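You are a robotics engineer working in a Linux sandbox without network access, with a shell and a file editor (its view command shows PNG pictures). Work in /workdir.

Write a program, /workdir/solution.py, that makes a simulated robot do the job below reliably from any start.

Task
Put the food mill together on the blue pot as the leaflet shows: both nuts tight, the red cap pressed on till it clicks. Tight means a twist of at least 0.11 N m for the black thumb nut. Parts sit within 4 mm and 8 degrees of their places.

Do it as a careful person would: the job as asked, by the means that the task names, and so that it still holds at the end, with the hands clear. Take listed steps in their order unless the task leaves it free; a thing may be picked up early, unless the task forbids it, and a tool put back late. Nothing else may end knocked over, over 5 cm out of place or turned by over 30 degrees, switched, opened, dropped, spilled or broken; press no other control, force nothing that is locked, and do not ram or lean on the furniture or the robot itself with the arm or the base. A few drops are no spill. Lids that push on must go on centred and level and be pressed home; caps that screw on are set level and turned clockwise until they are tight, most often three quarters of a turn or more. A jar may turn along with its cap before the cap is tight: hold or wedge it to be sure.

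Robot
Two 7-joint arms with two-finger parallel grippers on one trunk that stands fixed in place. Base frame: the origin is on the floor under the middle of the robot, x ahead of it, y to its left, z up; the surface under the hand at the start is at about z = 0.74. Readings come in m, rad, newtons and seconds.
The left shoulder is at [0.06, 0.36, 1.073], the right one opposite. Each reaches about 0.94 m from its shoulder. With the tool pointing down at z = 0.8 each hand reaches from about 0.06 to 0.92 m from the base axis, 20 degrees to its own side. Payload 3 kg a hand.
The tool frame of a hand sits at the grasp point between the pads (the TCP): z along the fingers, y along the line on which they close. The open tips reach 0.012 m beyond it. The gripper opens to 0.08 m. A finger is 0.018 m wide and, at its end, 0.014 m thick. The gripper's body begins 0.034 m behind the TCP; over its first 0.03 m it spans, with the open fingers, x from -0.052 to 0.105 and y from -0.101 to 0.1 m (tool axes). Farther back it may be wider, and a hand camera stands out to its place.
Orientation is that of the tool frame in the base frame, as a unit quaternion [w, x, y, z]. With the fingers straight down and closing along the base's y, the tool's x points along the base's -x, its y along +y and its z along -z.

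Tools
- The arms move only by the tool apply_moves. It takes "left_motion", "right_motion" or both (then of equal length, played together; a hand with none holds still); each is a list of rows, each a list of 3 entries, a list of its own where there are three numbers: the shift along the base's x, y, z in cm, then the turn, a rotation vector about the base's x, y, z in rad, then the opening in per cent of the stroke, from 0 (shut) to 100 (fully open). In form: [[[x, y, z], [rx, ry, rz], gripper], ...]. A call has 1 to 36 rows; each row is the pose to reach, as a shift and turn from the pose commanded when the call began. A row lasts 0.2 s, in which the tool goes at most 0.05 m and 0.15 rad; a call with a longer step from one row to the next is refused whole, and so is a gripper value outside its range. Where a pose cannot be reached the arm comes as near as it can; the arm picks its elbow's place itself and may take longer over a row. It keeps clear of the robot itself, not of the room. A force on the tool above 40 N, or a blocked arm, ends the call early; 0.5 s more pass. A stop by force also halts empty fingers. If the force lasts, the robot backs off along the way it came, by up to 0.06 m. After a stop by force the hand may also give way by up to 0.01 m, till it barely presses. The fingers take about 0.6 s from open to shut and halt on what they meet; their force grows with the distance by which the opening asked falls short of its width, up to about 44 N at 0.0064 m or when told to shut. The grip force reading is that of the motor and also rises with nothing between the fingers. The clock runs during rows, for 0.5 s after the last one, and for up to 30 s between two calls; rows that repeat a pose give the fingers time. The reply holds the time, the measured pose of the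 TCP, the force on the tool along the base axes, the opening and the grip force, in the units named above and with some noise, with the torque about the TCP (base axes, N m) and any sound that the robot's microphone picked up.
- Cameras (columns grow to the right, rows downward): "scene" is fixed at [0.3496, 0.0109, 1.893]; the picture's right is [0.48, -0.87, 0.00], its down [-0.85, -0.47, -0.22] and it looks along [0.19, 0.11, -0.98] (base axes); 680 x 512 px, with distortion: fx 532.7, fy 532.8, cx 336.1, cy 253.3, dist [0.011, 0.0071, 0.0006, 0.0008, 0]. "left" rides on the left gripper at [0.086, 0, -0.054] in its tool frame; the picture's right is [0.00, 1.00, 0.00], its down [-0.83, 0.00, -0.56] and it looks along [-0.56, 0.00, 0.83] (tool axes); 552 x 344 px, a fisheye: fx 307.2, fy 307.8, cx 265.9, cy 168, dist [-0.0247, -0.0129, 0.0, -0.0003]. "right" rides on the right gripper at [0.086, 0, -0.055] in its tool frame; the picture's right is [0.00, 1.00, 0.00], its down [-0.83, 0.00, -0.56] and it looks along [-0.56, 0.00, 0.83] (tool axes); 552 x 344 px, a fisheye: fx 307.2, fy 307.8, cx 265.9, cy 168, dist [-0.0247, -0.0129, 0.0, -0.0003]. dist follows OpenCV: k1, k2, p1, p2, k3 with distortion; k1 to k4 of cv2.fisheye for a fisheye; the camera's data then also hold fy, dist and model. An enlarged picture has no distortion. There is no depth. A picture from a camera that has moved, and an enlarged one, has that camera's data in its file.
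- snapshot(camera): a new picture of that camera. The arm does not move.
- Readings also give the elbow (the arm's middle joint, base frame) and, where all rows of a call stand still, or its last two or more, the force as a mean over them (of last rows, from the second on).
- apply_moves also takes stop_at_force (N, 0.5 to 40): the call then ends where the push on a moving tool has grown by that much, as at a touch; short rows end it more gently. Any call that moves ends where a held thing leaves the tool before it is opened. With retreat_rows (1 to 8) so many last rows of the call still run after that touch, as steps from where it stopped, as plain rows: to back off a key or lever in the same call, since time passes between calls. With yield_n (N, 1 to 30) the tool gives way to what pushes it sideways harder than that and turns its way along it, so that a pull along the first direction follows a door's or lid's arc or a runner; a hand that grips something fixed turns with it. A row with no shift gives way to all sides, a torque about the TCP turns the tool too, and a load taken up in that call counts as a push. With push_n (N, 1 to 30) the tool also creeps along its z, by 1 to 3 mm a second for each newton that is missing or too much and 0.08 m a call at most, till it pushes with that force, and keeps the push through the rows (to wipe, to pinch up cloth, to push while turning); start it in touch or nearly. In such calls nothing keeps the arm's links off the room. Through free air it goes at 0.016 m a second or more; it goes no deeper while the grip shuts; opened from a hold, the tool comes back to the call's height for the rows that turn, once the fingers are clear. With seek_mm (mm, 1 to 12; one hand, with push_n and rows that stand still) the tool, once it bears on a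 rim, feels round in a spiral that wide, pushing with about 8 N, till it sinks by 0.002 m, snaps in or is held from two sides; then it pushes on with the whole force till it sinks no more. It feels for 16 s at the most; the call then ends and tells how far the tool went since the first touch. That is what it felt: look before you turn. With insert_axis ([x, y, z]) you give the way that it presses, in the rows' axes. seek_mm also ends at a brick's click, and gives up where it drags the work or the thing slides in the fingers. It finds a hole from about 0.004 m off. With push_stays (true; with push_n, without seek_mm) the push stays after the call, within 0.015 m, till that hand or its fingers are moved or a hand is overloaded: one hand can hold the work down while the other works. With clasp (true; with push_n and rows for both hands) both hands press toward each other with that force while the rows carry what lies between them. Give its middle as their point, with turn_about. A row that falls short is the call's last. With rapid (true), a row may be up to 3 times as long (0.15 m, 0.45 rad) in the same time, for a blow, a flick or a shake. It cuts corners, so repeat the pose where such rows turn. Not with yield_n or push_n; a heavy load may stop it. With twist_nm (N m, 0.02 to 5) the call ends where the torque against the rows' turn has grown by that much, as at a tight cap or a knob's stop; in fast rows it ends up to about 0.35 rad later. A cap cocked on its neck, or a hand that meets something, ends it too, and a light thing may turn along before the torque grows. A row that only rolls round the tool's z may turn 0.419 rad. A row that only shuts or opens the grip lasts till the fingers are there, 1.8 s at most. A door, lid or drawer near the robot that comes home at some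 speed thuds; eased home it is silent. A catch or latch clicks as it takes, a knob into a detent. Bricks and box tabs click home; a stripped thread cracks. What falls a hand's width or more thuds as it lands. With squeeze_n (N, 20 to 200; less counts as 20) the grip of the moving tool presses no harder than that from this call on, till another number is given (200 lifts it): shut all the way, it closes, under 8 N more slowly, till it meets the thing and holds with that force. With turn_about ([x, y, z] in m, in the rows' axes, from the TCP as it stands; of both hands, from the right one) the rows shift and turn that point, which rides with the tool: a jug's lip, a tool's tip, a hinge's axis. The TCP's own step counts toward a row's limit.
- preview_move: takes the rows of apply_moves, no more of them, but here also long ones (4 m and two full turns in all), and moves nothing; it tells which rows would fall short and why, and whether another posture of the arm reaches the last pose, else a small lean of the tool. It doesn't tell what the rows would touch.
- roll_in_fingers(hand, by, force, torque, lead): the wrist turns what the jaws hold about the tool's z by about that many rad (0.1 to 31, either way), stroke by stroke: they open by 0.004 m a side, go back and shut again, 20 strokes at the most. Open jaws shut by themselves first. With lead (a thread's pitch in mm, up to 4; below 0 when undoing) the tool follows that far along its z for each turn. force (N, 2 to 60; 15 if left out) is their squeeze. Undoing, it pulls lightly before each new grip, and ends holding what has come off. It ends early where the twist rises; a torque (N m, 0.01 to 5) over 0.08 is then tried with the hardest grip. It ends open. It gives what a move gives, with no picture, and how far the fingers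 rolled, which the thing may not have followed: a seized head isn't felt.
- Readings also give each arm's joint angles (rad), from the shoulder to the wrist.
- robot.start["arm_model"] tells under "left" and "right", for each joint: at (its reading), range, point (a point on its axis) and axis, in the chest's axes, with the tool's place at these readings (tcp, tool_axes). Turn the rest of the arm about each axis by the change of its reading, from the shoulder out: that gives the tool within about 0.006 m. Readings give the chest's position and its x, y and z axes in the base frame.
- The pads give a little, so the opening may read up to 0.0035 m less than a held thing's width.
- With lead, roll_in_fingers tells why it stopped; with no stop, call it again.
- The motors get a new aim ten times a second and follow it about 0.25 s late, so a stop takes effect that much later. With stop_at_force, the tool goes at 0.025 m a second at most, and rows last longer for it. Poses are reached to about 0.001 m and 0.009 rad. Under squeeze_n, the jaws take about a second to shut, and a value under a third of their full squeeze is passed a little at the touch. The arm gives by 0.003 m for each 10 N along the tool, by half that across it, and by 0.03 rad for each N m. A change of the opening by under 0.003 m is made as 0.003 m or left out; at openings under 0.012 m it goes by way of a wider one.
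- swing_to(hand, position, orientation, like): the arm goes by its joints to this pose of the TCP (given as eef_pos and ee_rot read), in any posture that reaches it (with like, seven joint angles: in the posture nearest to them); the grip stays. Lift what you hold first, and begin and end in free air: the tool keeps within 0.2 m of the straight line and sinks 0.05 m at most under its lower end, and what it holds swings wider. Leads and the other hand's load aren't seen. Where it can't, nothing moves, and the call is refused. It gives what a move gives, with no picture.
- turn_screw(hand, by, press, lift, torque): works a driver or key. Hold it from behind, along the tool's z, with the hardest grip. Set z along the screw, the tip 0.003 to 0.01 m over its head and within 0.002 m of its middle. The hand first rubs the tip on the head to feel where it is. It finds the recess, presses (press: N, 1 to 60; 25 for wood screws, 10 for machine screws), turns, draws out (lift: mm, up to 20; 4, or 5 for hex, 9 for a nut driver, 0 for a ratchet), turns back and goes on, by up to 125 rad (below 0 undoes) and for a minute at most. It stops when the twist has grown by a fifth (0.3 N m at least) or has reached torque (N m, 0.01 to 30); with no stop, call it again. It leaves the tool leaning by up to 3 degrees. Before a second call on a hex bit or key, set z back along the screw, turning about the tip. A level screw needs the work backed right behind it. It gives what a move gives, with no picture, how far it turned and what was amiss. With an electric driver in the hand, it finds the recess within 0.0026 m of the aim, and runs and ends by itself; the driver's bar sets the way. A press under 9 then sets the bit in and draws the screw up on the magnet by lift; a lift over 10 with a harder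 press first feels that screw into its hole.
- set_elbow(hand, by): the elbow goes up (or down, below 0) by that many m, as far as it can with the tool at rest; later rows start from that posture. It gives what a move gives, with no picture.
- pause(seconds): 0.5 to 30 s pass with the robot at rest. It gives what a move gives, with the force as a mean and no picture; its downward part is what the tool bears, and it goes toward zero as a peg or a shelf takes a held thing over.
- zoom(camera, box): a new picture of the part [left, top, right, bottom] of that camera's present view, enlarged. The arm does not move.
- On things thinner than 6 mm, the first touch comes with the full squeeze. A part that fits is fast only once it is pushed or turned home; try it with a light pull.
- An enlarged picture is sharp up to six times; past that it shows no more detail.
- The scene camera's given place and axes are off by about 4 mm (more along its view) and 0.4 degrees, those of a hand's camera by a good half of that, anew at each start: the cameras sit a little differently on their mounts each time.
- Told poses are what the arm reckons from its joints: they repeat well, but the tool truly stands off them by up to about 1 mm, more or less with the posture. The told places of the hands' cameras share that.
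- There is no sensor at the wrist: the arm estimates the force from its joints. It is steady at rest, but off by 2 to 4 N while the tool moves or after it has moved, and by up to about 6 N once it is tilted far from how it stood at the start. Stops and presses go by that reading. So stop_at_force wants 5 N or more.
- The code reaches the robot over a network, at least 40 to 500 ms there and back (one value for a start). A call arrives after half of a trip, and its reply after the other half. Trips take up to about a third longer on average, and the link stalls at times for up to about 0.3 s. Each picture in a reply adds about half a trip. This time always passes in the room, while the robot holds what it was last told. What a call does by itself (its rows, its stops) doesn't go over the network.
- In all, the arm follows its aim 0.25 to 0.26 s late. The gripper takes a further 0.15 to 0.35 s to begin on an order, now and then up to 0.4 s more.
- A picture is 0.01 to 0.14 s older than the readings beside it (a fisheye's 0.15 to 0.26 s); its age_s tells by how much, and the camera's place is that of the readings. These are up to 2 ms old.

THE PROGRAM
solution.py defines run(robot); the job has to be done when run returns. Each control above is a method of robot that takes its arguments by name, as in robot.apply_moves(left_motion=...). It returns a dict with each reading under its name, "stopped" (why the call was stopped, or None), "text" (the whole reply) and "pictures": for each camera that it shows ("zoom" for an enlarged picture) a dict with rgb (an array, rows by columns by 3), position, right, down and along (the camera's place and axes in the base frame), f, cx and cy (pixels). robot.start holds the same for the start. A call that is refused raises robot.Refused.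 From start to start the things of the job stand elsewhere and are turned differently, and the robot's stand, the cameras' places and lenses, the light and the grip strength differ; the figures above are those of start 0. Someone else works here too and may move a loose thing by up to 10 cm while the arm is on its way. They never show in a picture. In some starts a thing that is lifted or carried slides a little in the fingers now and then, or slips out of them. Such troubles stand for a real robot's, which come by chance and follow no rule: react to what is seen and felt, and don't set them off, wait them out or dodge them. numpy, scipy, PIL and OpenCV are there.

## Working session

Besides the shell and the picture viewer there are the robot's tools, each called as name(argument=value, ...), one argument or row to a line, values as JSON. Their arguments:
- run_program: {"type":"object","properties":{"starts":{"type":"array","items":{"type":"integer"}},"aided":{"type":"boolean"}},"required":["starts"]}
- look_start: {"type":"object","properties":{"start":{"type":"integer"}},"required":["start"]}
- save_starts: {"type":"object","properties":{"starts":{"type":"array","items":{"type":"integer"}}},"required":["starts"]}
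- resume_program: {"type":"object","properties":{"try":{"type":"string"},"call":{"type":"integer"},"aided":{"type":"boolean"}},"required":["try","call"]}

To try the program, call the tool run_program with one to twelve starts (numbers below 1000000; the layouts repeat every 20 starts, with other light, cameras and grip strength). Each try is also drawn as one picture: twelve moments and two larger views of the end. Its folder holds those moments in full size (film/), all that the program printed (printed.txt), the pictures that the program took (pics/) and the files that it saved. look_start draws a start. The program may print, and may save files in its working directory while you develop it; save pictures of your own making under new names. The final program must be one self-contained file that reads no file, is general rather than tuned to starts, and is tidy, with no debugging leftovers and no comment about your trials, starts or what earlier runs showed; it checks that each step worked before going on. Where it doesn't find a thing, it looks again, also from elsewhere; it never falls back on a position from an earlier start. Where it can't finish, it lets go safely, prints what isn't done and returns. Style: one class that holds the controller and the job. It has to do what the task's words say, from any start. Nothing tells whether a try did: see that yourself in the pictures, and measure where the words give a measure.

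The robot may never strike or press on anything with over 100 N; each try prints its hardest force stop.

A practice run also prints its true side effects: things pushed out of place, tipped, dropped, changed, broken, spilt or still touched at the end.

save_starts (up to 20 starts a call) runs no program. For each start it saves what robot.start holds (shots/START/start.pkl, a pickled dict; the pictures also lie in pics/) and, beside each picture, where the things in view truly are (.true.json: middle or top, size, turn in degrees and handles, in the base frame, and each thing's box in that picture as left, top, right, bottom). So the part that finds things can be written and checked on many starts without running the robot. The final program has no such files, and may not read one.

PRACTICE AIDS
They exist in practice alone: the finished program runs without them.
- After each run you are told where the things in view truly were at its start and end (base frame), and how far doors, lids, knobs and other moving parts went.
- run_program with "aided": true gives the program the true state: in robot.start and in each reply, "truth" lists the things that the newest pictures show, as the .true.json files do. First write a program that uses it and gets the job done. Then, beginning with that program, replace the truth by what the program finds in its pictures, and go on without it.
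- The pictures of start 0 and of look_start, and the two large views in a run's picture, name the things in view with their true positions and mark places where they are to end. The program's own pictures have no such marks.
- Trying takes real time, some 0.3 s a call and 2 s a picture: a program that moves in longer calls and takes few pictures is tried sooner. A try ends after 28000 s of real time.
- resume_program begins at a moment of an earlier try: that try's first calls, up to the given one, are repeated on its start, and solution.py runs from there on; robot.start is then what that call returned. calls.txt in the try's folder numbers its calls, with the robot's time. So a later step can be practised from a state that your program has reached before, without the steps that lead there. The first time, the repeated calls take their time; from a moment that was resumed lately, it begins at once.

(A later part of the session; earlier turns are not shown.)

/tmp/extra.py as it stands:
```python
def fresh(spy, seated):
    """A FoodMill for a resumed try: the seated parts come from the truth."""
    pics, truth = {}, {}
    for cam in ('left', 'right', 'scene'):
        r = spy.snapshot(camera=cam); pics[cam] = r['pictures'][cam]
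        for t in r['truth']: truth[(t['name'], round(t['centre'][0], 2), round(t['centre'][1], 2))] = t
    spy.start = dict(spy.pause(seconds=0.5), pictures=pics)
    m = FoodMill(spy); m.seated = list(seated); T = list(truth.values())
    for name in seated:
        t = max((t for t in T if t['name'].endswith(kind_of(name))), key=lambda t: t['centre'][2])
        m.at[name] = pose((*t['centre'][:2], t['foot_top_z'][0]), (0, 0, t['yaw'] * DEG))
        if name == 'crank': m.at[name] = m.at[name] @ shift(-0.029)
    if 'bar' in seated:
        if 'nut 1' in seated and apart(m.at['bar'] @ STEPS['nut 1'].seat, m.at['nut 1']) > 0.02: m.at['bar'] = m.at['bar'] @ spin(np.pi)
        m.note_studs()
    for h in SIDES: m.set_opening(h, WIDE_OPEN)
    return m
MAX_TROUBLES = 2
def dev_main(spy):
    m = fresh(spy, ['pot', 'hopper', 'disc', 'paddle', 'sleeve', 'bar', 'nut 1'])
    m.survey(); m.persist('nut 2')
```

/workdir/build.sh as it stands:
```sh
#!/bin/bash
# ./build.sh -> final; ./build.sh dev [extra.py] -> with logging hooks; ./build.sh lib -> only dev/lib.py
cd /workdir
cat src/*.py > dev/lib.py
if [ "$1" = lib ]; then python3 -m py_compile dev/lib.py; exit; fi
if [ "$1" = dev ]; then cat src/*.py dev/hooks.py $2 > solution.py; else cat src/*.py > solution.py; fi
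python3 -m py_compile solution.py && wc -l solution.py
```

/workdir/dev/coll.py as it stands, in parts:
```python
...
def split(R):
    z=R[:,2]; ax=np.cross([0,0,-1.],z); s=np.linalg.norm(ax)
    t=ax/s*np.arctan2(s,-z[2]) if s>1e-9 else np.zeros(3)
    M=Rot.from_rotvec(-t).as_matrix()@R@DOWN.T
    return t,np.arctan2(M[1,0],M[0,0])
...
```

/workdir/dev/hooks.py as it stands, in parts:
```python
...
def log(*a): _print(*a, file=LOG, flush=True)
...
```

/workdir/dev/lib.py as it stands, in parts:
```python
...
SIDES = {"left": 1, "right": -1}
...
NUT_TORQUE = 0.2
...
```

run_program(
  starts=[232,233,234,235,236,237,238,239,240,241,242,243],
)

```text
start 232: the program ran to its end; ended at 1029 s after 417 calls; force stops 0; side effects: none; picture: runs/055_start232/film.png
truly, at the start (base frame, m): blue enamel pot middle [0.575, 0.253, 0.78], turned 17.0 degrees; mill hopper middle [0.632, 0.483, 0.788], turned -3.0 degrees; sieve disc middle [0.459, -0.105, 0.757], turned 155.0 degrees; mill paddle middle [0.685, 0.094, 0.784], turned 86.0 degrees; spacer sleeve middle [0.776, -0.183, 0.754], turned -178.0 degrees; cross bar middle [0.487, 0.644, 0.752], turned -103.0 degrees; mill crank middle [0.565, -0.028, 0.771], turned -115.0 degrees; black thumb nut middle [0.433, 0.148, 0.748], turned -50.0 degrees; black thumb nut middle [0.733, 0.158, 0.748], turned -16.0 degrees; red spindle cap middle [0.446, -0.292, 0.749], turned 155.0 degrees; paddle board middle [0.58, -0.075, 0.752], turned -90.0 degrees; hopper board middle [0.584, 0.528, 0.744], turned -101.0 degrees; food mill leaflet middle [0.904, 0.282, 0.873], turned -80.0 degrees
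truly, at the end (base frame, m): blue enamel pot middle [0.576, 0.252, 0.78], turned 18.0 degrees; mill hopper middle [0.575, 0.252, 0.841], turned -94.0 degrees; sieve disc middle [0.574, 0.251, 0.812], turned -178.0 degrees; mill paddle middle [0.575, 0.25, 0.85], turned -93.0 degrees; spacer sleeve middle [0.575, 0.25, 0.845], turned 174.0 degrees; cross bar middle [0.574, 0.251, 0.864], turned 86.0 degrees; mill crank middle [0.605, 0.248, 0.891], turned -3.0 degrees; black thumb nut middle [0.568, 0.154, 0.876], turned -50.0 degrees; black thumb nut middle [0.582, 0.349, 0.876], turned -17.0 degrees; red spindle cap middle [0.575, 0.25, 0.891], turned -145.0 degrees; hopper board middle [0.584, 0.528, 0.744], turned -101.0 degrees
the food mill is together

start 233: the program ran to its end; ended at 1226 s after 439 calls; force stops 0; side effects: none; picture: runs/055_start233/film.png
truly, at the start (base frame, m): blue enamel pot middle [0.66, 0.224, 0.78], turned -166.0 degrees; mill hopper middle [0.589, 0.491, 0.788], turned -89.0 degrees; sieve disc middle [0.726, -0.215, 0.757], turned 157.0 degrees; mill paddle middle [0.451, -0.082, 0.791], turned 94.0 degrees; spacer sleeve middle [0.532, 0.06, 0.754], turned 119.0 degrees; cross bar middle [0.44, 0.563, 0.752], turned -95.0 degrees; mill crank middle [0.558, -0.124, 0.771], turned -123.0 degrees; black thumb nut middle [0.463, 0.109, 0.748], turned 41.0 degrees; black thumb nut middle [0.491, 0.194, 0.748], turned -155.0 degrees; red spindle cap middle [0.507, -0.299, 0.749], turned 47.0 degrees; paddle board middle [0.58, -0.125, 0.752], turned -90.0 degrees; hopper board middle [0.544, 0.49, 0.744], turned -89.0 degrees; food mill leaflet middle [0.948, 0.203, 0.873], turned -104.0 degrees
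truly, at the end (base frame, m): blue enamel pot middle [0.66, 0.223, 0.78], turned -166.0 degrees; mill hopper middle [0.66, 0.224, 0.841], turned -104.0 degrees; sieve disc middle [0.659, 0.223, 0.812], turned -144.0 degrees; mill paddle middle [0.66, 0.223, 0.851], turned 76.0 degrees; spacer sleeve middle [0.661, 0.223, 0.845], turned 43.0 degrees; cross bar middle [0.66, 0.224, 0.864], turned -104.0 degrees; mill crank middle [0.69, 0.216, 0.89], turned -14.0 degrees; black thumb nut middle [0.683, 0.319, 0.876], turned 49.0 degrees; black thumb nut middle [0.636, 0.129, 0.876], turned 122.0 degrees; red spindle cap middle [0.661, 0.223, 0.892], turned 17.0 degrees; hopper board middle [0.544, 0.49, 0.744], turned -89.0 degrees
the food mill is together

start 234: the program ran to its end; ended at 1313 s after 489 calls; force stops 0; side effects: none; picture: runs/055_start234/film.png
truly, at the start (base frame, m): blue enamel pot middle [0.584, 0.187, 0.78], turned 166.0 degrees; mill hopper middle [0.575, 0.472, 0.788], turned 33.0 degrees; sieve disc middle [0.673, -0.085, 0.757], turned -120.0 degrees; mill paddle middle [0.354, -0.172, 0.787], turned 30.0 degrees; spacer sleeve middle [0.811, -0.04, 0.754], turned -35.0 degrees; cross bar middle [0.381, 0.493, 0.751], turned -76.0 degrees; mill crank middle [0.484, -0.091, 0.771], turned -70.0 degrees; black thumb nut middle [0.452, 0.3, 0.748], turned 119.0 degrees; black thumb nut middle [0.358, 0.132, 0.748], turned 24.0 degrees; red spindle cap middle [0.456, -0.191, 0.757], turned 93.0 degrees; hopper board middle [0.536, 0.507, 0.744], turned -89.0 degrees; food mill leaflet middle [0.91, 0.264, 0.873], turned -105.0 degrees; paddle board middle [0.53, -0.075, 0.752], turned -90.0 degrees
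truly, at the end (base frame, m): blue enamel pot middle [0.594, 0.19, 0.78], turned 175.0 degrees; mill hopper middle [0.594, 0.19, 0.841], turned 26.0 degrees; sieve disc middle [0.594, 0.19, 0.812], turned -125.0 degrees; mill paddle middle [0.595, 0.189, 0.851], turned 28.0 degrees; spacer sleeve middle [0.595, 0.189, 0.845], turned 1.0 degrees; cross bar middle [0.595, 0.19, 0.864], turned -154.0 degrees; mill crank middle [0.609, 0.162, 0.89], turned -63.0 degrees; black thumb nut middle [0.682, 0.233, 0.876], turned 46.0 degrees; black thumb nut middle [0.506, 0.147, 0.876], turned -14.0 degrees; red spindle cap middle [0.595, 0.188, 0.892], turned 137.0 degrees; hopper board middle [0.536, 0.507, 0.744], turned -89.0 degrees
nut 2: nut 2 isn't tight yet
the food mill is together

start 235: the program ran to its end; ended at 1349 s after 560 calls; force stops 0; side effects: none; picture: runs/055_start235/film.png
truly, at the start (base frame, m): blue enamel pot middle [0.669, 0.116, 0.78], turned 168.0 degrees; mill hopper middle [0.681, 0.409, 0.788], turned -90.0 degrees; sieve disc middle [0.787, -0.238, 0.756], turned -146.0 degrees; mill paddle middle [0.509, 0.005, 0.783], turned -175.0 degrees; spacer sleeve middle [0.603, -0.392, 0.754], turned 91.0 degrees; cross bar middle [0.483, 0.308, 0.751], turned -99.0 degrees; mill crank middle [0.594, -0.272, 0.771], turned -26.0 degrees; black thumb nut middle [0.54, -0.201, 0.756], turned -159.0 degrees; black thumb nut middle [0.743, -0.053, 0.748], turned -92.0 degrees; red spindle cap middle [0.68, -0.154, 0.757], turned -44.0 degrees; paddle board middle [0.63, -0.225, 0.752], turned -90.0 degrees; hopper board middle [0.636, 0.409, 0.744], turned -90.0 degrees; food mill leaflet middle [0.916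, 0.097, 0.873], turned -92.0 degrees
truly, at the end (base frame, m): blue enamel pot middle [0.669, 0.116, 0.78], turned 168.0 degrees; mill hopper middle [0.669, 0.116, 0.841], turned -129.0 degrees; sieve disc middle [0.67, 0.117, 0.812], turned -119.0 degrees; mill paddle middle [0.67, 0.116, 0.851], turned 50.0 degrees; spacer sleeve middle [0.67, 0.116, 0.845], turned 179.0 degrees; cross bar middle [0.67, 0.115, 0.864], turned -129.0 degrees; mill crank middle [0.694, 0.096, 0.89], turned -40.0 degrees; black thumb nut middle [0.607, 0.039, 0.876], turned -176.0 degrees; black thumb nut middle [0.731, 0.192, 0.876], turned -59.0 degrees; red spindle cap middle [0.671, 0.115, 0.892], turned -105.0 degrees
crank: the crank slipped out of the fingers
crank: the crank is no longer where it was
crank: the crank slipped out of the fingers
the food mill is together

start 236: the program ran to its end; ended at 1086 s after 435 calls; force stops 0; side effects: none; picture: runs/055_start236/film.png
truly, at the start (base frame, m): blue enamel pot middle [0.56, 0.238, 0.78], turned -101.0 degrees; mill hopper middle [0.589, 0.538, 0.788], turned -89.0 degrees; sieve disc middle [0.686, -0.224, 0.757], turned 177.0 degrees; mill paddle middle [0.518, -0.265, 0.785], turned 102.0 degrees; spacer sleeve middle [0.484, 0.02, 0.762], turned 1.0 degrees; cross bar middle [0.438, 0.264, 0.744], turned 92.0 degrees; mill crank middle [0.508, -0.107, 0.771], turned -24.0 degrees; black thumb nut middle [0.677, 0.089, 0.748], turned 147.0 degrees; black thumb nut middle [0.415, -0.272, 0.748], turned 89.0 degrees; red spindle cap middle [0.471, -0.157, 0.757], turned 88.0 degrees; food mill leaflet middle [0.82, 0.212, 0.873], turned -87.0 degrees; paddle board middle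 [0.541, -0.095, 0.752], turned -92.0 degrees; hopper board middle [0.544, 0.537, 0.744], turned -89.0 degrees
truly, at the end (base frame, m): blue enamel pot middle [0.56, 0.238, 0.78], turned -101.0 degrees; mill hopper middle [0.561, 0.237, 0.841], turned -122.0 degrees; sieve disc middle [0.561, 0.238, 0.812], turned -130.0 degrees; mill paddle middle [0.561, 0.239, 0.851], turned 58.0 degrees; spacer sleeve middle [0.561, 0.238, 0.845], turned -1.0 degrees; cross bar middle [0.561, 0.238, 0.864], turned 58.0 degrees; mill crank middle [0.588, 0.222, 0.891], turned -32.0 degrees; black thumb nut middle [0.613, 0.32, 0.876], turned 74.0 degrees; black thumb nut middle [0.509, 0.154, 0.876], turned 90.0 degrees; red spindle cap middle [0.562, 0.238, 0.891], turned 118.0 degrees; hopper board middle [0.544, 0.537, 0.744], turned -89.0 degrees
the food mill is together

start 237: the program ran to its end; ended at 1164 s after 489 calls; force stops 0; side effects: none; picture: runs/055_start237/film.png
truly, at the start (base frame, m): blue enamel pot middle [0.663, 0.104, 0.78], turned -107.0 degrees; mill hopper middle [0.666, 0.42, 0.788], turned -82.0 degrees; sieve disc middle [0.759, -0.317, 0.756], turned 102.0 degrees; mill paddle middle [0.665, -0.103, 0.791], turned 25.0 degrees; spacer sleeve middle [0.532, -0.284, 0.762], turned 100.0 degrees; cross bar middle [0.502, 0.438, 0.752], turned -90.0 degrees; mill crank middle [0.586, -0.218, 0.771], turned -76.0 degrees; black thumb nut middle [0.516, 0.169, 0.748], turned 16.0 degrees; black thumb nut middle [0.519, 0.114, 0.748], turned 134.0 degrees; red spindle cap middle [0.602, -0.301, 0.757], turned -179.0 degrees; hopper board middle [0.61, 0.408, 0.744], turned -95.0 degrees; paddle board middle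 [0.63, -0.175, 0.752], turned -90.0 degrees; food mill leaflet middle [0.974, 0.172, 0.873], turned -100.0 degrees
truly, at the end (base frame, m): blue enamel pot middle [0.663, 0.104, 0.78], turned -107.0 degrees; mill hopper middle [0.663, 0.104, 0.841], turned -114.0 degrees; sieve disc middle [0.663, 0.104, 0.812], turned 136.0 degrees; mill paddle middle [0.664, 0.104, 0.85], turned 66.0 degrees; spacer sleeve middle [0.664, 0.104, 0.845], turned 25.0 degrees; cross bar middle [0.664, 0.104, 0.864], turned -113.0 degrees; mill crank middle [0.692, 0.091, 0.891], turned -24.0 degrees; black thumb nut middle [0.702, 0.194, 0.876], turned 3.0 degrees; black thumb nut middle [0.624, 0.014, 0.876], turned 33.0 degrees; red spindle cap middle [0.665, 0.103, 0.891], turned -119.0 degrees
disc: the disc slipped out of the fingers
sleeve: the sleeve is no longer where it was
the food mill is together

start 238: the program ran to its end; ended at 1053 s after 413 calls; force stops 0; side effects: none; picture: runs/055_start238/film.png
truly, at the start (base frame, m): blue enamel pot middle [0.69, 0.081, 0.78], turned -16.0 degrees; mill hopper middle [0.675, 0.365, 0.788], turned -90.0 degrees; sieve disc middle [0.743, -0.308, 0.757], turned -172.0 degrees; mill paddle middle [0.766, -0.176, 0.791], turned -114.0 degrees; spacer sleeve middle [0.459, -0.295, 0.754], turned -111.0 degrees; cross bar middle [0.505, 0.284, 0.752], turned -116.0 degrees; mill crank middle [0.579, -0.28, 0.771], turned 89.0 degrees; black thumb nut middle [0.555, -0.048, 0.748], turned 149.0 degrees; black thumb nut middle [0.508, 0.028, 0.748], turned -13.0 degrees; red spindle cap middle [0.59, -0.418, 0.749], turned 19.0 degrees; paddle board middle [0.63, -0.225, 0.752], turned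 -90.0 degrees; hopper board middle [0.63, 0.365, 0.744], turned -90.0 degrees
truly, at the end (base frame, m): blue enamel pot middle [0.689, 0.081, 0.78], turned -17.0 degrees; mill hopper middle [0.69, 0.081, 0.841], turned -131.0 degrees; sieve disc middle [0.691, 0.081, 0.812], turned -115.0 degrees; mill paddle middle [0.691, 0.081, 0.85], turned -132.0 degrees; spacer sleeve middle [0.691, 0.081, 0.845], turned -70.0 degrees; cross bar middle [0.691, 0.08, 0.864], turned -131.0 degrees; mill crank middle [0.668, 0.101, 0.891], turned 138.0 degrees; black thumb nut middle [0.755, 0.154, 0.876], turned 31.0 degrees; black thumb nut middle [0.625, 0.007, 0.876], turned 1.0 degrees; red spindle cap middle [0.69, 0.081, 0.891], turned 80.0 degrees
the food mill is together

start 239: the program ran to its end; ended at 1131 s after 406 calls; force stops 0; side effects: none; picture: runs/055_start239/film.png
truly, at the start (base frame, m): blue enamel pot middle [0.649, 0.101, 0.78], turned -129.0 degrees; mill hopper middle [0.625, 0.467, 0.788], turned -89.0 degrees; sieve disc middle [0.66, -0.24, 0.757], turned -90.0 degrees; mill paddle middle [0.761, -0.077, 0.784], turned 0.0 degrees; spacer sleeve middle [0.506, 0.051, 0.754], turned 170.0 degrees; cross bar middle [0.474, 0.198, 0.744], turned 111.0 degrees; mill crank middle [0.555, -0.214, 0.771], turned -90.0 degrees; black thumb nut middle [0.448, 0.038, 0.748], turned 169.0 degrees; black thumb nut middle [0.399, -0.322, 0.748], turned 33.0 degrees; red spindle cap middle [0.74, -0.363, 0.749], turned -146.0 degrees; paddle board middle [0.58, -0.175, 0.752], turned -90.0 degrees
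truly, at the end (base frame, m): blue enamel pot middle [0.648, 0.1, 0.78], turned -129.0 degrees; mill hopper middle [0.648, 0.1, 0.841], turned -116.0 degrees; sieve disc middle [0.648, 0.101, 0.812], turned -47.0 degrees; mill paddle middle [0.649, 0.1, 0.851], turned 65.0 degrees; spacer sleeve middle [0.649, 0.1, 0.845], turned 80.0 degrees; cross bar middle [0.648, 0.1, 0.864], turned 64.0 degrees; mill crank middle [0.677, 0.087, 0.89], turned -25.0 degrees; black thumb nut middle [0.691, 0.188, 0.876], turned -163.0 degrees; black thumb nut middle [0.606, 0.012, 0.876], turned 36.0 degrees; red spindle cap middle [0.649, 0.1, 0.892], turned -90.0 degrees; hopper board middle [0.58, 0.466, 0.744], turned -89.0 degrees
the food mill is together

start 240: the program ran to its end; ended at 1116 s after 441 calls; force stops 0; side effects: none; picture: runs/055_start240/film.png
truly, at the start (base frame, m): blue enamel pot middle [0.603, 0.143, 0.78], turned 178.0 degrees; mill hopper middle [0.636, 0.442, 0.788], turned 72.0 degrees; sieve disc middle [0.608, -0.299, 0.754], turned -3.0 degrees; mill paddle middle [0.61, 0.016, 0.786], turned -84.0 degrees; spacer sleeve middle [0.449, 0.217, 0.754], turned 34.0 degrees; cross bar middle [0.396, 0.274, 0.744], turned -88.0 degrees; mill crank middle [0.564, -0.165, 0.771], turned 103.0 degrees; black thumb nut middle [0.601, -0.408, 0.748], turned -14.0 degrees; black thumb nut middle [0.499, -0.093, 0.756], turned 73.0 degrees; red spindle cap middle [0.458, -0.013, 0.757], turned -59.0 degrees; paddle board middle [0.59, -0.142, 0.752], turned -89.0 degrees; hopper board middle [0.591, 0.406, 0.744], turned -89.0 degrees
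truly, at the end (base frame, m): blue enamel pot middle [0.603, 0.143, 0.78], turned 177.0 degrees; mill hopper middle [0.603, 0.143, 0.841], turned 50.0 degrees; sieve disc middle [0.602, 0.142, 0.812], turned 38.0 degrees; mill paddle middle [0.602, 0.143, 0.851], turned 50.0 degrees; spacer sleeve middle [0.602, 0.143, 0.845], turned -15.0 degrees; cross bar middle [0.602, 0.143, 0.864], turned -131.0 degrees; mill crank middle [0.578, 0.163, 0.89], turned 140.0 degrees; black thumb nut middle [0.666, 0.217, 0.876], turned 121.0 degrees; black thumb nut middle [0.539, 0.068, 0.876], turned 16.0 degrees; red spindle cap middle [0.601, 0.143, 0.893], turned -29.0 degrees
the food mill is together

start 241: the program ran to its end; ended at 1162 s after 435 calls; force stops 0; side effects: none; picture: runs/055_start241/film.png
truly, at the start (base frame, m): blue enamel pot middle [0.645, 0.172, 0.78], turned -67.0 degrees; mill hopper middle [0.656, 0.572, 0.788], turned -85.0 degrees; sieve disc middle [0.826, -0.161, 0.757], turned 3.0 degrees; mill paddle middle [0.719, -0.028, 0.791], turned -177.0 degrees; spacer sleeve middle [0.503, 0.295, 0.754], turned 95.0 degrees; cross bar middle [0.485, 0.471, 0.752], turned -74.0 degrees; mill crank middle [0.647, -0.136, 0.771], turned 23.0 degrees; black thumb nut middle [0.529, -0.18, 0.756], turned -57.0 degrees; black thumb nut middle [0.569, -0.136, 0.756], turned -87.0 degrees; red spindle cap middle [0.744, -0.221, 0.757], turned 110.0 degrees; paddle board middle [0.671, -0.116, 0.752], turned -88.0 degrees; hopper board middle [0.611, 0.568, 0.744], turned -85.0 degrees
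truly, at the end (base frame, m): blue enamel pot middle [0.644, 0.172, 0.78], turned -67.0 degrees; mill hopper middle [0.645, 0.172, 0.841], turned -131.0 degrees; sieve disc middle [0.645, 0.172, 0.812], turned -47.0 degrees; mill paddle middle [0.645, 0.172, 0.851], turned 50.0 degrees; spacer sleeve middle [0.645, 0.171, 0.845], turned 88.0 degrees; cross bar middle [0.645, 0.172, 0.864], turned -130.0 degrees; mill crank middle [0.669, 0.153, 0.891], turned -40.0 degrees; black thumb nut middle [0.709, 0.246, 0.876], turned -63.0 degrees; black thumb nut middle [0.581, 0.098, 0.876], turned -45.0 degrees; red spindle cap middle [0.646, 0.171, 0.891], turned 95.0 degrees; hopper board middle [0.611, 0.568, 0.744], turned -85.0 degrees
the food mill is together

start 242: the program ran to its end; ended at 1625 s after 605 calls; force stops 0; side effects: none; picture: runs/055_start242/film.png
truly, at the start (base frame, m): blue enamel pot middle [0.562, 0.066, 0.78], turned 9.0 degrees; mill hopper middle [0.603, 0.318, 0.788], turned 90.0 degrees; sieve disc middle [0.668, -0.31, 0.757], turned 165.0 degrees; mill paddle middle [0.723, -0.007, 0.783], turned 81.0 degrees; spacer sleeve middle [0.432, 0.026, 0.754], turned 110.0 degrees; cross bar middle [0.445, 0.426, 0.752], turned 87.0 degrees; mill crank middle [0.543, -0.213, 0.771], turned -143.0 degrees; black thumb nut middle [0.537, -0.407, 0.748], turned -134.0 degrees; black thumb nut middle [0.436, -0.413, 0.748], turned 23.0 degrees; red spindle cap middle [0.511, -0.319, 0.757], turned -103.0 degrees; paddle board middle [0.58, -0.225, 0.752], turned -90.0 degrees
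truly, at the end (base frame, m): blue enamel pot middle [0.561, 0.066, 0.78], turned 9.0 degrees; mill hopper middle [0.562, 0.065, 0.841], turned 56.0 degrees; sieve disc middle [0.561, 0.065, 0.812], turned -152.0 degrees; mill paddle middle [0.562, 0.065, 0.851], turned 58.0 degrees; spacer sleeve middle [0.562, 0.065, 0.845], turned -177.0 degrees; cross bar middle [0.562, 0.065, 0.864], turned 56.0 degrees; mill crank middle [0.588, 0.048, 0.891], turned -32.0 degrees; black thumb nut middle [0.616, 0.147, 0.876], turned -106.0 degrees; black thumb nut middle [0.508, -0.016, 0.876], turned 48.0 degrees; red spindle cap middle [0.563, 0.064, 0.891], turned -59.0 degrees
bar: the bar won't go into its place
the food mill is together

start 243: the program ran to its end; ended at 1014 s after 404 calls; force stops 0; side effects: none; picture: runs/055_start243/film.png
truly, at the start (base frame, m): blue enamel pot middle [0.595, 0.044, 0.78], turned 170.0 degrees; mill hopper middle [0.571, 0.424, 0.788], turned 68.0 degrees; sieve disc middle [0.684, -0.339, 0.756], turned 116.0 degrees; mill paddle middle [0.465, -0.125, 0.791], turned 115.0 degrees; spacer sleeve middle [0.795, -0.176, 0.754], turned -50.0 degrees; cross bar middle [0.4, 0.299, 0.752], turned -81.0 degrees; mill crank middle [0.506, -0.241, 0.771], turned 153.0 degrees; black thumb nut middle [0.566, -0.312, 0.756], turned -35.0 degrees; black thumb nut middle [0.391, 0.036, 0.748], turned -154.0 degrees; red spindle cap middle [0.502, -0.317, 0.757], turned -102.0 degrees; food mill leaflet middle [0.892, 0.102, 0.873], turned -81.0 degrees; paddle board middle [0.53, -0.225, 0.752], turned -90.0 degrees; hopper board middle [0.521, 0.381, 0.744], turned -85.0 degrees
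truly, at the end (base frame, m): blue enamel pot middle [0.594, 0.042, 0.78], turned 171.0 degrees; mill hopper middle [0.595, 0.042, 0.841], turned 59.0 degrees; sieve disc middle [0.596, 0.042, 0.812], turned 157.0 degrees; mill paddle middle [0.595, 0.042, 0.851], turned 58.0 degrees; spacer sleeve middle [0.595, 0.042, 0.845], turned -37.0 degrees; cross bar middle [0.595, 0.042, 0.864], turned -121.0 degrees; mill crank middle [0.569, 0.059, 0.891], turned 148.0 degrees; black thumb nut middle [0.544, -0.042, 0.876], turned 16.0 degrees; black thumb nut middle [0.646, 0.126, 0.876], turned 154.0 degrees; red spindle cap middle [0.594, 0.043, 0.891], turned -72.0 degrees; hopper board middle [0.521, 0.381, 0.744], turned -85.0 degrees
the food mill is together
```

```bash
cd /workdir; ls runs/055_start240 runs/055_start240/film | head -40; tail -25 runs/055_start240/calls.txt
```

```text
runs/055_start240:
calls.txt
film
film.png
pics
printed.txt
solution.py

runs/055_start240/film:
00_0s.png
01_35s.png
02_72s.png
03_112s.png
04_163s.png
05_213s.png
06_297s.png
07_373s.png
08_564s.png
09_893s.png
10_992s.png
11_1116s.png
417 1066.8 s zoom
418 1067.0 s zoom
419 1070.2 s apply_moves
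420 1072.2 s apply_moves
421 1074.2 s apply_moves
422 1076.3 s apply_moves
423 1079.1 s apply_moves
424 1080.3 s apply_moves
425 1081.8 s apply_moves
426 1084.9 s apply_moves
427 1085.1 s zoom
428 1087.4 s apply_moves
429 1087.5 s zoom
430 1091.5 s apply_moves
431 1096.6 s apply_moves
432 1097.8 s apply_moves
433 1102.0 s apply_moves
434 1103.0 s apply_moves
435 1105.1 s apply_moves
436 1105.2 s zoom
437 1107.6 s apply_moves
438 1107.7 s zoom
439 1110.2 s apply_moves
440 1110.3 s zoom
441 1116.1 s apply_moves
```

View /workdir/runs/055_start240/film.png

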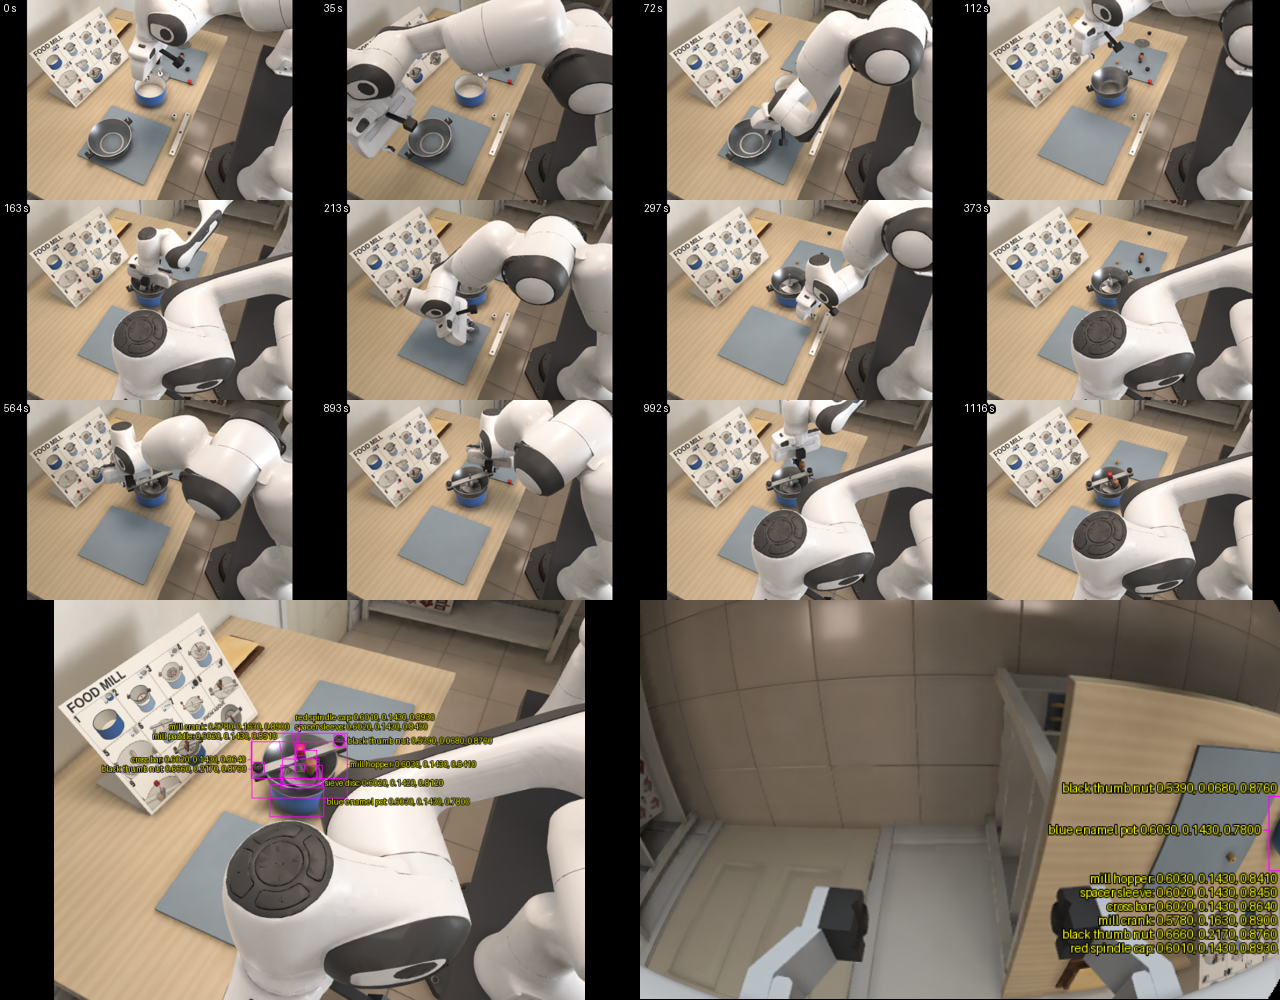

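```bash
cd /workdir && for f in $(grep -l "^press_cap" runs/*/log.txt); do r=$(dirname $f | cut -d/ -f2); awk -v r=$r '/^press_cap/{p=1;s=""} p&&/HEARD/{s=s" HEARD:"$(NF-1)$NF} p&&/stop_at_force/{s=s" press(z="$6$7" )"} p&&/ cap q=/{l=$0} END{sub(/.*cap q=/,"q=",l); print r, s, l}' $f | sed -E 's/moved \[[^]]*\]//; s/ +/ /g' | cut -c1-200; done | tail -60
```

```text
024_start13 HEARD:HEARD'snap' press(z=913.9]w ) q=0.73 at [661.4 222.8 883.6] tilt 0.7 yaw 149.9 err [ 0.5 -0.2 -0.4] T.tilt 1 T.yaw -163.0 0.2s
024_start14 HEARD:HEARD'snap' press(z=912.8]w ) q=0.87 at [590.1 184.8 883. ] tilt 1.0 yaw 44.5 err [0.1 0.7 1. ] T.tilt 1 T.yaw 145.0 0.3s
024_start17 HEARD:HEARD'snap' press(z=913.] ) q=0.68 at [663.8 103.1 883.3] tilt 1.6 yaw 59.9 err [-0.1 -0. 0.3] T.tilt 2 T.yaw -119.0 0.2s
024_start4 HEARD:HEARD'snap' press(z=912.9]w ) q=0.61 at [613.6 182.8 883.2] tilt 1.5 yaw 44.7 err [-0.3 0.6 0.2] T.tilt 2 T.yaw -75.0 0.2s
024_start6 q=0.72 at [565.7 157.5 883.8] tilt 1.6 yaw 45.0 err [-0.1 -0.7 -0.2] T.tilt 1 T.yaw 96.0 0.2s
026_start13 HEARD:HEARD'snap' press(z=913.] ) q=0.65 at [661.4 221.5 882.7] tilt 1.6 yaw -29.7 err [-0.4 0.3 -0.3] T.tilt 2 T.yaw 17.0 0.2s
026_start15 HEARD:HEARD'snap' press(z=912.8]w ) q=0.80 at [669.5 114. 882.8] tilt 1.2 yaw -60.0 err [ 0.4 0.1 -0.2] T.tilt 2 T.yaw -104.0 0.2s
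026_start16 HEARD:HEARD'snap' press(z=913.9]w ) q=0.74 at [560.5 237.9 884.4] tilt 1.3 yaw 29.6 err [0.7 0.8 0.4] T.tilt 1 T.yaw 118.0 0.2s
026_start17 HEARD:HEARD'snap' press(z=914.2]w ) q=0.96 at [663.3 102.4 883.9] tilt 1.6 yaw 59.9 err [ 0.5 0.3 -0.1] T.tilt 2 T.yaw -119.0 0.2s
026_start18 HEARD:HEARD'snap' press(z=911.9]w ) q=0.97 at [690.5 88.1 881.8] tilt 0.2 yaw 60.0 err [-0.5 0.1 -0.2] T.tilt 1 T.yaw 79.0 0.2s
026_start19 press(z=914.9]w ) q=0.87 at [649. 100. 884.1] tilt 1.0 yaw 60.0 err [0.2 1. 0.1] T.tilt 1 T.yaw -87.0 0.2s
026_start26 press(z=913.9]w ) q=0.93 at [567. 158.7 883.6] tilt 1.5 yaw 44.7 err [ 0.2 -0.4 -0.4] T.tilt 1 T.yaw 95.0 0.2s
026_start31 press(z=914.4]w ) q=0.51 at [751.7 261.8 883.4] tilt 1.2 yaw -0.0 err [-0.1 -1.2 -0.6] T.tilt 1 T.yaw -158.0 0.2s
026_start34 HEARD:HEARD'snap' press(z=912.9]w ) q=0.79 at [584.5 185.6 882.5] tilt 1.6 yaw 45.0 err [-0.3 0.4 -0.5] T.tilt 2 T.yaw 138.0 0.2s
026_start4 HEARD:HEARD'snap' press(z=913.1]w ) q=0.93 at [615.2 183.2 882.7] tilt 1.8 yaw 44.7 err [ 0.4 0. -0.3] T.tilt 2 T.yaw -75.0 0.2s
026_start8 HEARD:HEARD'snap' press(z=912.8]w ) q=0.80 at [626.8 223.3 883.2] tilt 1.4 yaw 30.2 err [-1. 1.2 1.2] T.tilt 1 T.yaw 131.0 0.2s
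026_start9 HEARD:HEARD'snap' press(z=913.1]w ) q=0.99 at [665.4 233.7 883.2] tilt 1.5 yaw 30.1 err [-0.3 0.6 1.2] T.tilt 1 T.yaw -6.0 0.2s
030_start60 HEARD:HEARD'snap' press(z=913.6]w ) q=0.71 at [600.8 142.6 883.8] tilt 1.0 yaw 30.2 err [0.6 0.7 1.8] T.tilt 1 T.yaw -34.0 0.3s
030_start61 HEARD:HEARD'snap' press(z=913.2]w ) q=0.99 at [645.5 169.7 883.5] tilt 2.0 yaw -15.2 err [-0.4 -0.6 0.5] T.tilt 2 T.yaw 95.0 0.3s
030_start62 HEARD:HEARD'snap' press(z=913.] ) q=0.98 at [562.8 66.6 883.2] tilt 1.0 yaw 44.9 err [-0.1 0.5 1.2] T.tilt 1 T.yaw -59.0 0.3s
030_start63 HEARD:HEARD'snap' press(z=912.] ) q=0.97 at [594. 44.2 882. ] tilt 0.9 yaw 30.0 err [-1. 0.3 0. ] T.tilt 0 T.yaw -72.0 0.3s
030_start65 HEARD:HEARD'snap' press(z=912.3]w ) q=0.71 at [674.1 264.5 882. ] tilt 0.7 yaw -15.1 err [ 0.2 -1.5 -0. ] T.tilt 1 T.yaw -59.0 0.3s
030_start66 HEARD:HEARD'snap' press(z=913.9]w ) q=0.97 at [566. 157.5 883.4] tilt 2.0 yaw 44.8 err [-0.7 -0.7 -0.6] T.tilt 2 T.yaw 96.0 0.3s
030_start67 HEARD:HEARD'snap' press(z=912.7]w ) q=0.84 at [524. 163.8 882.7] tilt 0.8 yaw 0.2 err [-0. -0.1 0.7] T.tilt 1 T.yaw -132.0 0.3s
030_start70 HEARD:HEARD'snap' press(z=912.9]w ) q=0.91 at [603.2 100.9 882.7] tilt 0.6 yaw 30.0 err [0.3 0.8 0.7] T.tilt 1 T.yaw 178.0 0.3s
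030_start72 HEARD:HEARD'snap' press(z=913.3]w ) q=0.95 at [576. 252.5 883.3] tilt 0.8 yaw 14.5 err [0.1 0.5 1.3] T.tilt 1 T.yaw 168.0 0.3s
030_start74 HEARD:HEARD'snap' press(z=913.8]w ) q=0.97 at [585.7 184.7 883. ] tilt 1.6 yaw 44.9 err [-0.1 -0.5 1. ] T.tilt 1 T.yaw 138.0 0.3s
030_start77 HEARD:HEARD'snap' press(z=913.] ) q=0.92 at [662.8 102.9 882.6] tilt 1.5 yaw 45.0 err [-0.1 -0.2 0.6] T.tilt 1 T.yaw -139.0 0.3s
033_start80 HEARD:HEARD'snap' press(z=912.8]w ) q=0.90 at [590.7 119.8 882.7] tilt 1.6 yaw 44.8 err [-0.2 0.6 0.6] T.tilt 1 T.yaw -14.0 0.3s
033_start82 HEARD:HEARD'snap' press(z=912.4]w ) q=0.74 at [557. 36.8 882.7] tilt 1.5 yaw 44.5 err [0.2 0.7 0.7] T.tilt 1 T.yaw -60.0 0.3s
033_start84 HEARD:HEARD'snap' press(z=913.3]w ) q=0.99 at [578.8 191.3 882.9] tilt 1.9 yaw 75.0 err [ 0.1 0.2 -0.1] T.tilt 2 T.yaw -42.0 0.3s
033_start87 HEARD:HEARD'snap' press(z=912.7]w ) q=0.94 at [517.3 127.9 882.5] tilt 2.0 yaw 30.2 err [-0.4 -0.3 -0.5] T.tilt 2 T.yaw -102.0 0.3s
033_start88 HEARD:HEARD'snap' press(z=912.3]w ) q=0.85 at [638. 248.7 881.9] tilt 1.0 yaw 29.8 err [ 0.1 -0.5 -0.1] T.tilt 1 T.yaw 131.0 0.3s
033_start89 HEARD:HEARD'snap' press(z=912.9]w ) q=0.78 at [630.8 212.9 882.8] tilt 1.3 yaw 29.9 err [ 0. -1.1 -0.2] T.tilt 1 T.yaw -6.0 0.3s
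033_start90 HEARD:HEARD'snap' press(z=912.9]w ) q=0.79 at [608.1 109.4 882.7] tilt 1.3 yaw 29.9 err [ 0.2 0.2 -0.3] T.tilt 2 T.yaw 178.0 0.3s
033_start96 HEARD:HEARD'snap' press(z=912.7]w ) q=0.73 at [533.3 194.2 882.8] tilt 3.3 yaw 15.1 err [ 0.1 -0.4 -0.2] T.tilt 1 T.yaw 105.0 0.3s
034_start100 HEARD:HEARD'snap' press(z=912.6]w ) q=0.97 at [602.8 143. 882.3] tilt 0.7 yaw -0.0 0.3s
034_start103 HEARD:HEARD'snap' press(z=913.] ) q=0.81 at [593.4 41.7 883. ] tilt 0.8 yaw 30.0 0.3s
034_start104 HEARD:HEARD'snap' press(z=912.8]w ) q=0.97 at [613.4 186.4 882.5] tilt 2.3 yaw 45.0 0.3s
034_start105 HEARD:HEARD'snap' press(z=913.1]w ) q=0.89 at [679.3 262.4 882.5] tilt 2.2 yaw -45.0 0.3s
034_start108 HEARD:HEARD'snap' press(z=913.] ) q=0.93 at [628.3 222.4 882.5] tilt 1.6 yaw 29.6 0.3s
034_start109 HEARD:HEARD'snap' press(z=912.9]w ) q=0.99 at [664.3 235.9 883.1] tilt 1.4 yaw 30.2 0.3s
034_start111 HEARD:HEARD'snap' press(z=912.8]w ) q=0.75 at [751.5 262.3 882.8] tilt 1.8 yaw -0.0 0.3s
034_start113 HEARD:HEARD'snap' press(z=912.7]w ) q=0.92 at [662.3 222.3 882.3] tilt 1.2 yaw 149.9 0.3s
034_start115 HEARD:HEARD'snap' press(z=913.1]w ) q=0.98 at [668.3 116.8 882.5] tilt 1.1 yaw -59.9 0.3s
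034_start116 HEARD:HEARD'snap' press(z=914.2]w ) q=0.84 at [561.9 236.6 884.1] tilt 1.7 yaw 30.0 0.3s
034_start118 HEARD:HEARD'snap' press(z=912.2]w ) q=0.81 at [689.3 80.4 882. ] tilt 0.6 yaw 59.7 0.3s
034_start119 HEARD:HEARD'snap' press(z=912.4]w ) q=0.87 at [649.1 100.3 881.8] tilt 0.6 yaw 60.1 0.3s
035_start81 HEARD:HEARD'snap' press(z=913.2]w ) q=0.97 at [658.9 147.7 883.1] tilt 1.0 yaw -0.1 err [0.1 0.7 1.1] T.tilt 1 T.yaw 110.0 0.2s
035_start86 HEARD:HEARD'snap' press(z=912.7]w ) q=0.97 at [554.9 131.8 882.6] tilt 0.6 yaw 44.9 err [-0. -0.3 0.6] T.tilt 1 T.yaw 96.0 0.2s
035_start93 HEARD:HEARD'snap' press(z=913.3]w ) q=0.94 at [664.9 256.1 882.6] tilt 1.7 yaw -14.9 err [ 0.1 -0. -0.4] T.tilt 2 T.yaw 32.0 0.2s
035_start94 HEARD:HEARD'snap' press(z=913.7]w ) q=0.98 at [590.5 150.7 883.7] tilt 1.4 yaw 15.0 err [-0.3 -0.4 -0.3] T.tilt 1 T.yaw 108.0 0.2s
035_start96 HEARD:HEARD'snap' press(z=913.1]w ) q=0.91 at [532.3 215.9 882.9] tilt 1.4 yaw 30.3 err [ 0.4 -1.2 0.9] T.tilt 1 T.yaw 118.0 0.3s
043_start164 HEARD:HEARD'snap' press(z=912.9]w ) q=0.91 at [614.9 185.7 883.1] tilt 1.5 yaw 30.4 err [-0.9 0.6 1.1] T.tilt 1 T.yaw -89.0 0.3s
043_start171 HEARD:HEARD'snap' press(z=913.7]w ) q=0.98 at [750.6 261.9 884.3] tilt 1.0 yaw 29.9 err [-0.3 0.8 0.3] T.tilt 0 T.yaw -131.0 0.3s
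043_start175 HEARD:HEARD'snap' press(z=913.4]w ) q=0.99 at [669.4 115.9 883.5] tilt 1.8 yaw -60.1 err [-0.4 0.7 1.5] T.tilt 1 T.yaw -104.0 0.3s
043_start176 HEARD:HEARD'snap' press(z=913.] ) q=0.85 at [561.8 236.4 882.5] tilt 1.8 yaw 30.0 err [ 0. 0.3 -0.5] T.tilt 2 T.yaw 94.0 0.5s
043_start179 HEARD:HEARD'snap' press(z=912.7]w ) q=0.92 at [650. 98.8 882.2] tilt 1.9 yaw 59.9 err [-0.7 -0.2 -0.8] T.tilt 2 T.yaw -86.0 0.4s
043_start189 HEARD:HEARD'snap' press(z=912.9]w ) q=0.74 at [668.3 229.3 882.8] tilt 1.2 yaw 30.5 err [0.4 0.3 0.8] T.tilt 1 T.yaw -5.0 0.3s
043_start192 HEARD:HEARD'snap' press(z=914.3]w ) q=0.92 at [577.7 251.6 883.4] tilt 2.0 yaw 29.9 err [ 0. 0.6 -0.6] T.tilt 2 T.yaw -175.0 0.4s
```

```bash
cd /workdir; grep -n -v -E "zoom|apply_moves|snapshot" runs/055_start234/calls.txt; echo; grep -n -v -E "zoom|apply_moves|snapshot" runs/055_start232/calls.txt; ls runs/055_start234/pics | wc -l; ls runs/055_start234/pics | tail -5
```

```text
107:107 179.4 s swing_to
300:300 578.4 s roll_in_fingers
301:301 640.7 s roll_in_fingers
302:302 710.0 s roll_in_fingers
303:303 722.4 s roll_in_fingers
304:304 738.0 s roll_in_fingers
360:360 903.9 s roll_in_fingers
361:361 965.5 s roll_in_fingers
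362:362 1008.0 s roll_in_fingers
363:363 1046.2 s roll_in_fingers
388:388 1102.9 s roll_in_fingers
389:389 1114.7 s roll_in_fingers
404:404 1145.2 s swing_to
411:411 1162.0 s swing_to
489:489 1312.9 s swing_to

228:228 375.7 s swing_to
275:275 521.5 s roll_in_fingers
276:276 581.1 s roll_in_fingers
277:277 625.6 s roll_in_fingers
278:278 638.3 s roll_in_fingers
329:329 779.7 s roll_in_fingers
330:330 839.6 s roll_in_fingers
331:331 872.4 s roll_in_fingers
332:332 883.6 s roll_in_fingers
356
536_zoom.png
538_zoom.json
538_zoom.png
540_zoom.json
540_zoom.png
```

View /workdir/runs/055_start234/film.png

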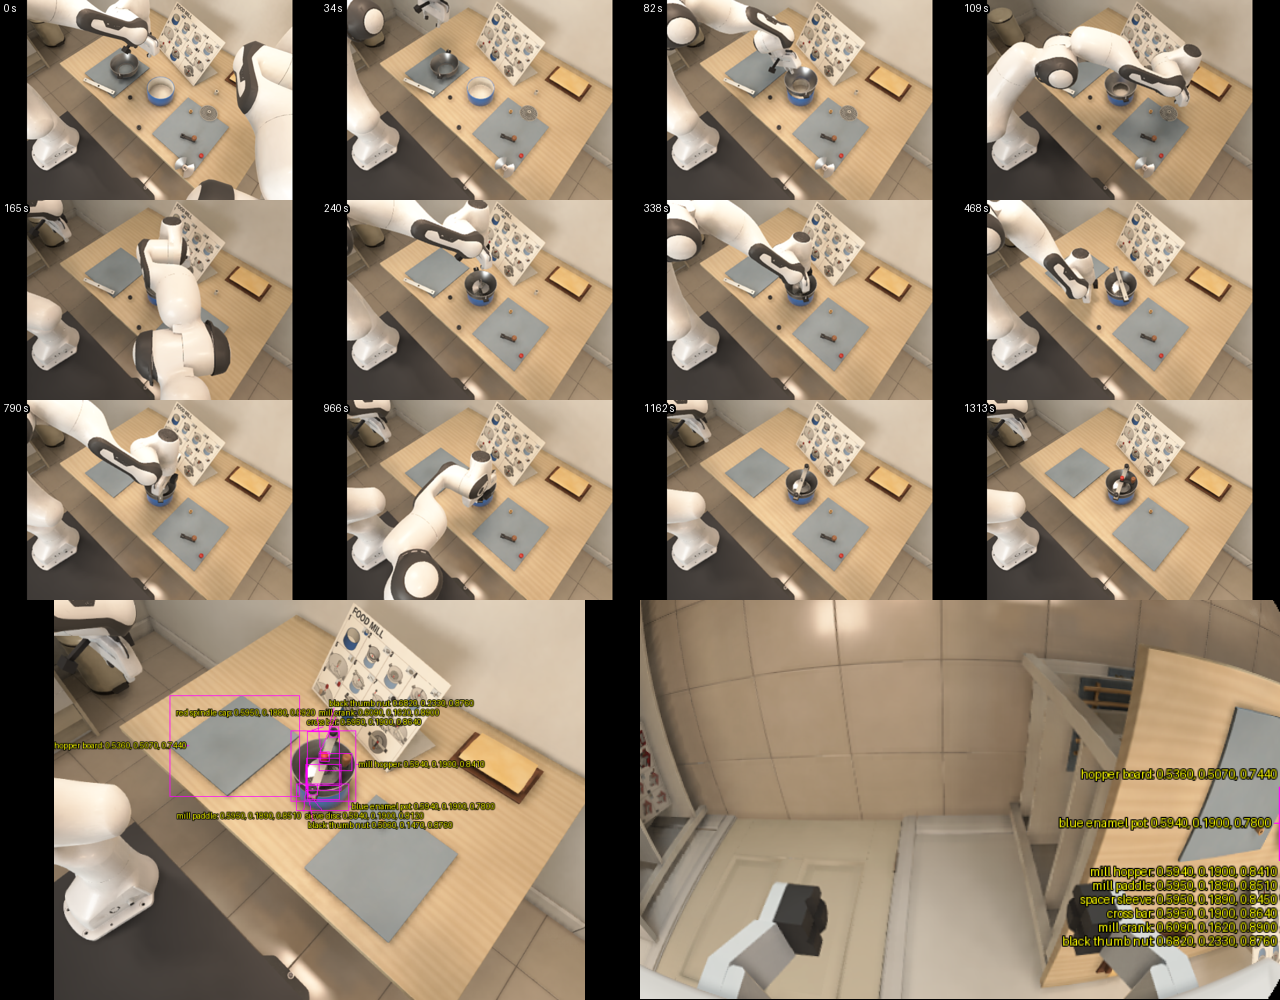

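```bash
cd /workdir && cat > /tmp/x.py <<'EOF'
def tell(spy):
    T = {}
    for cam in ('scene', 'left', 'right'):
        for t in spy.snapshot(camera=cam)['truth']:
            if 'centre' in t and t['name'].split()[-1] in ('pot', 'hopper', 'nut', 'bar'): T[t['name'], round(t['centre'][0], 2)] = (t['centre'], t['yaw'], t['tilt'])
    for k, v in T.items(): log('   ', k[0], v)
def dev_main(spy):
    r = spy.pause(seconds=0.5)
    hand = min(SIDES, key=lambda h: r[h + '_eef_pos'][2]); tell(spy); twists = 0
    for k in range(6):
        r = spy.roll_in_fingers(hand=hand, by=20, force=15, torque=NUT_TORQUE, lead=1); log(r['stopped']); log(r['text'][-700:]); tell(spy)
        twists += 'torque asked' in (r['stopped'] or '')
        if twists == 2: break
EOF
./build.sh dev /tmp/x.py
```

```text
1709 solution.py
```

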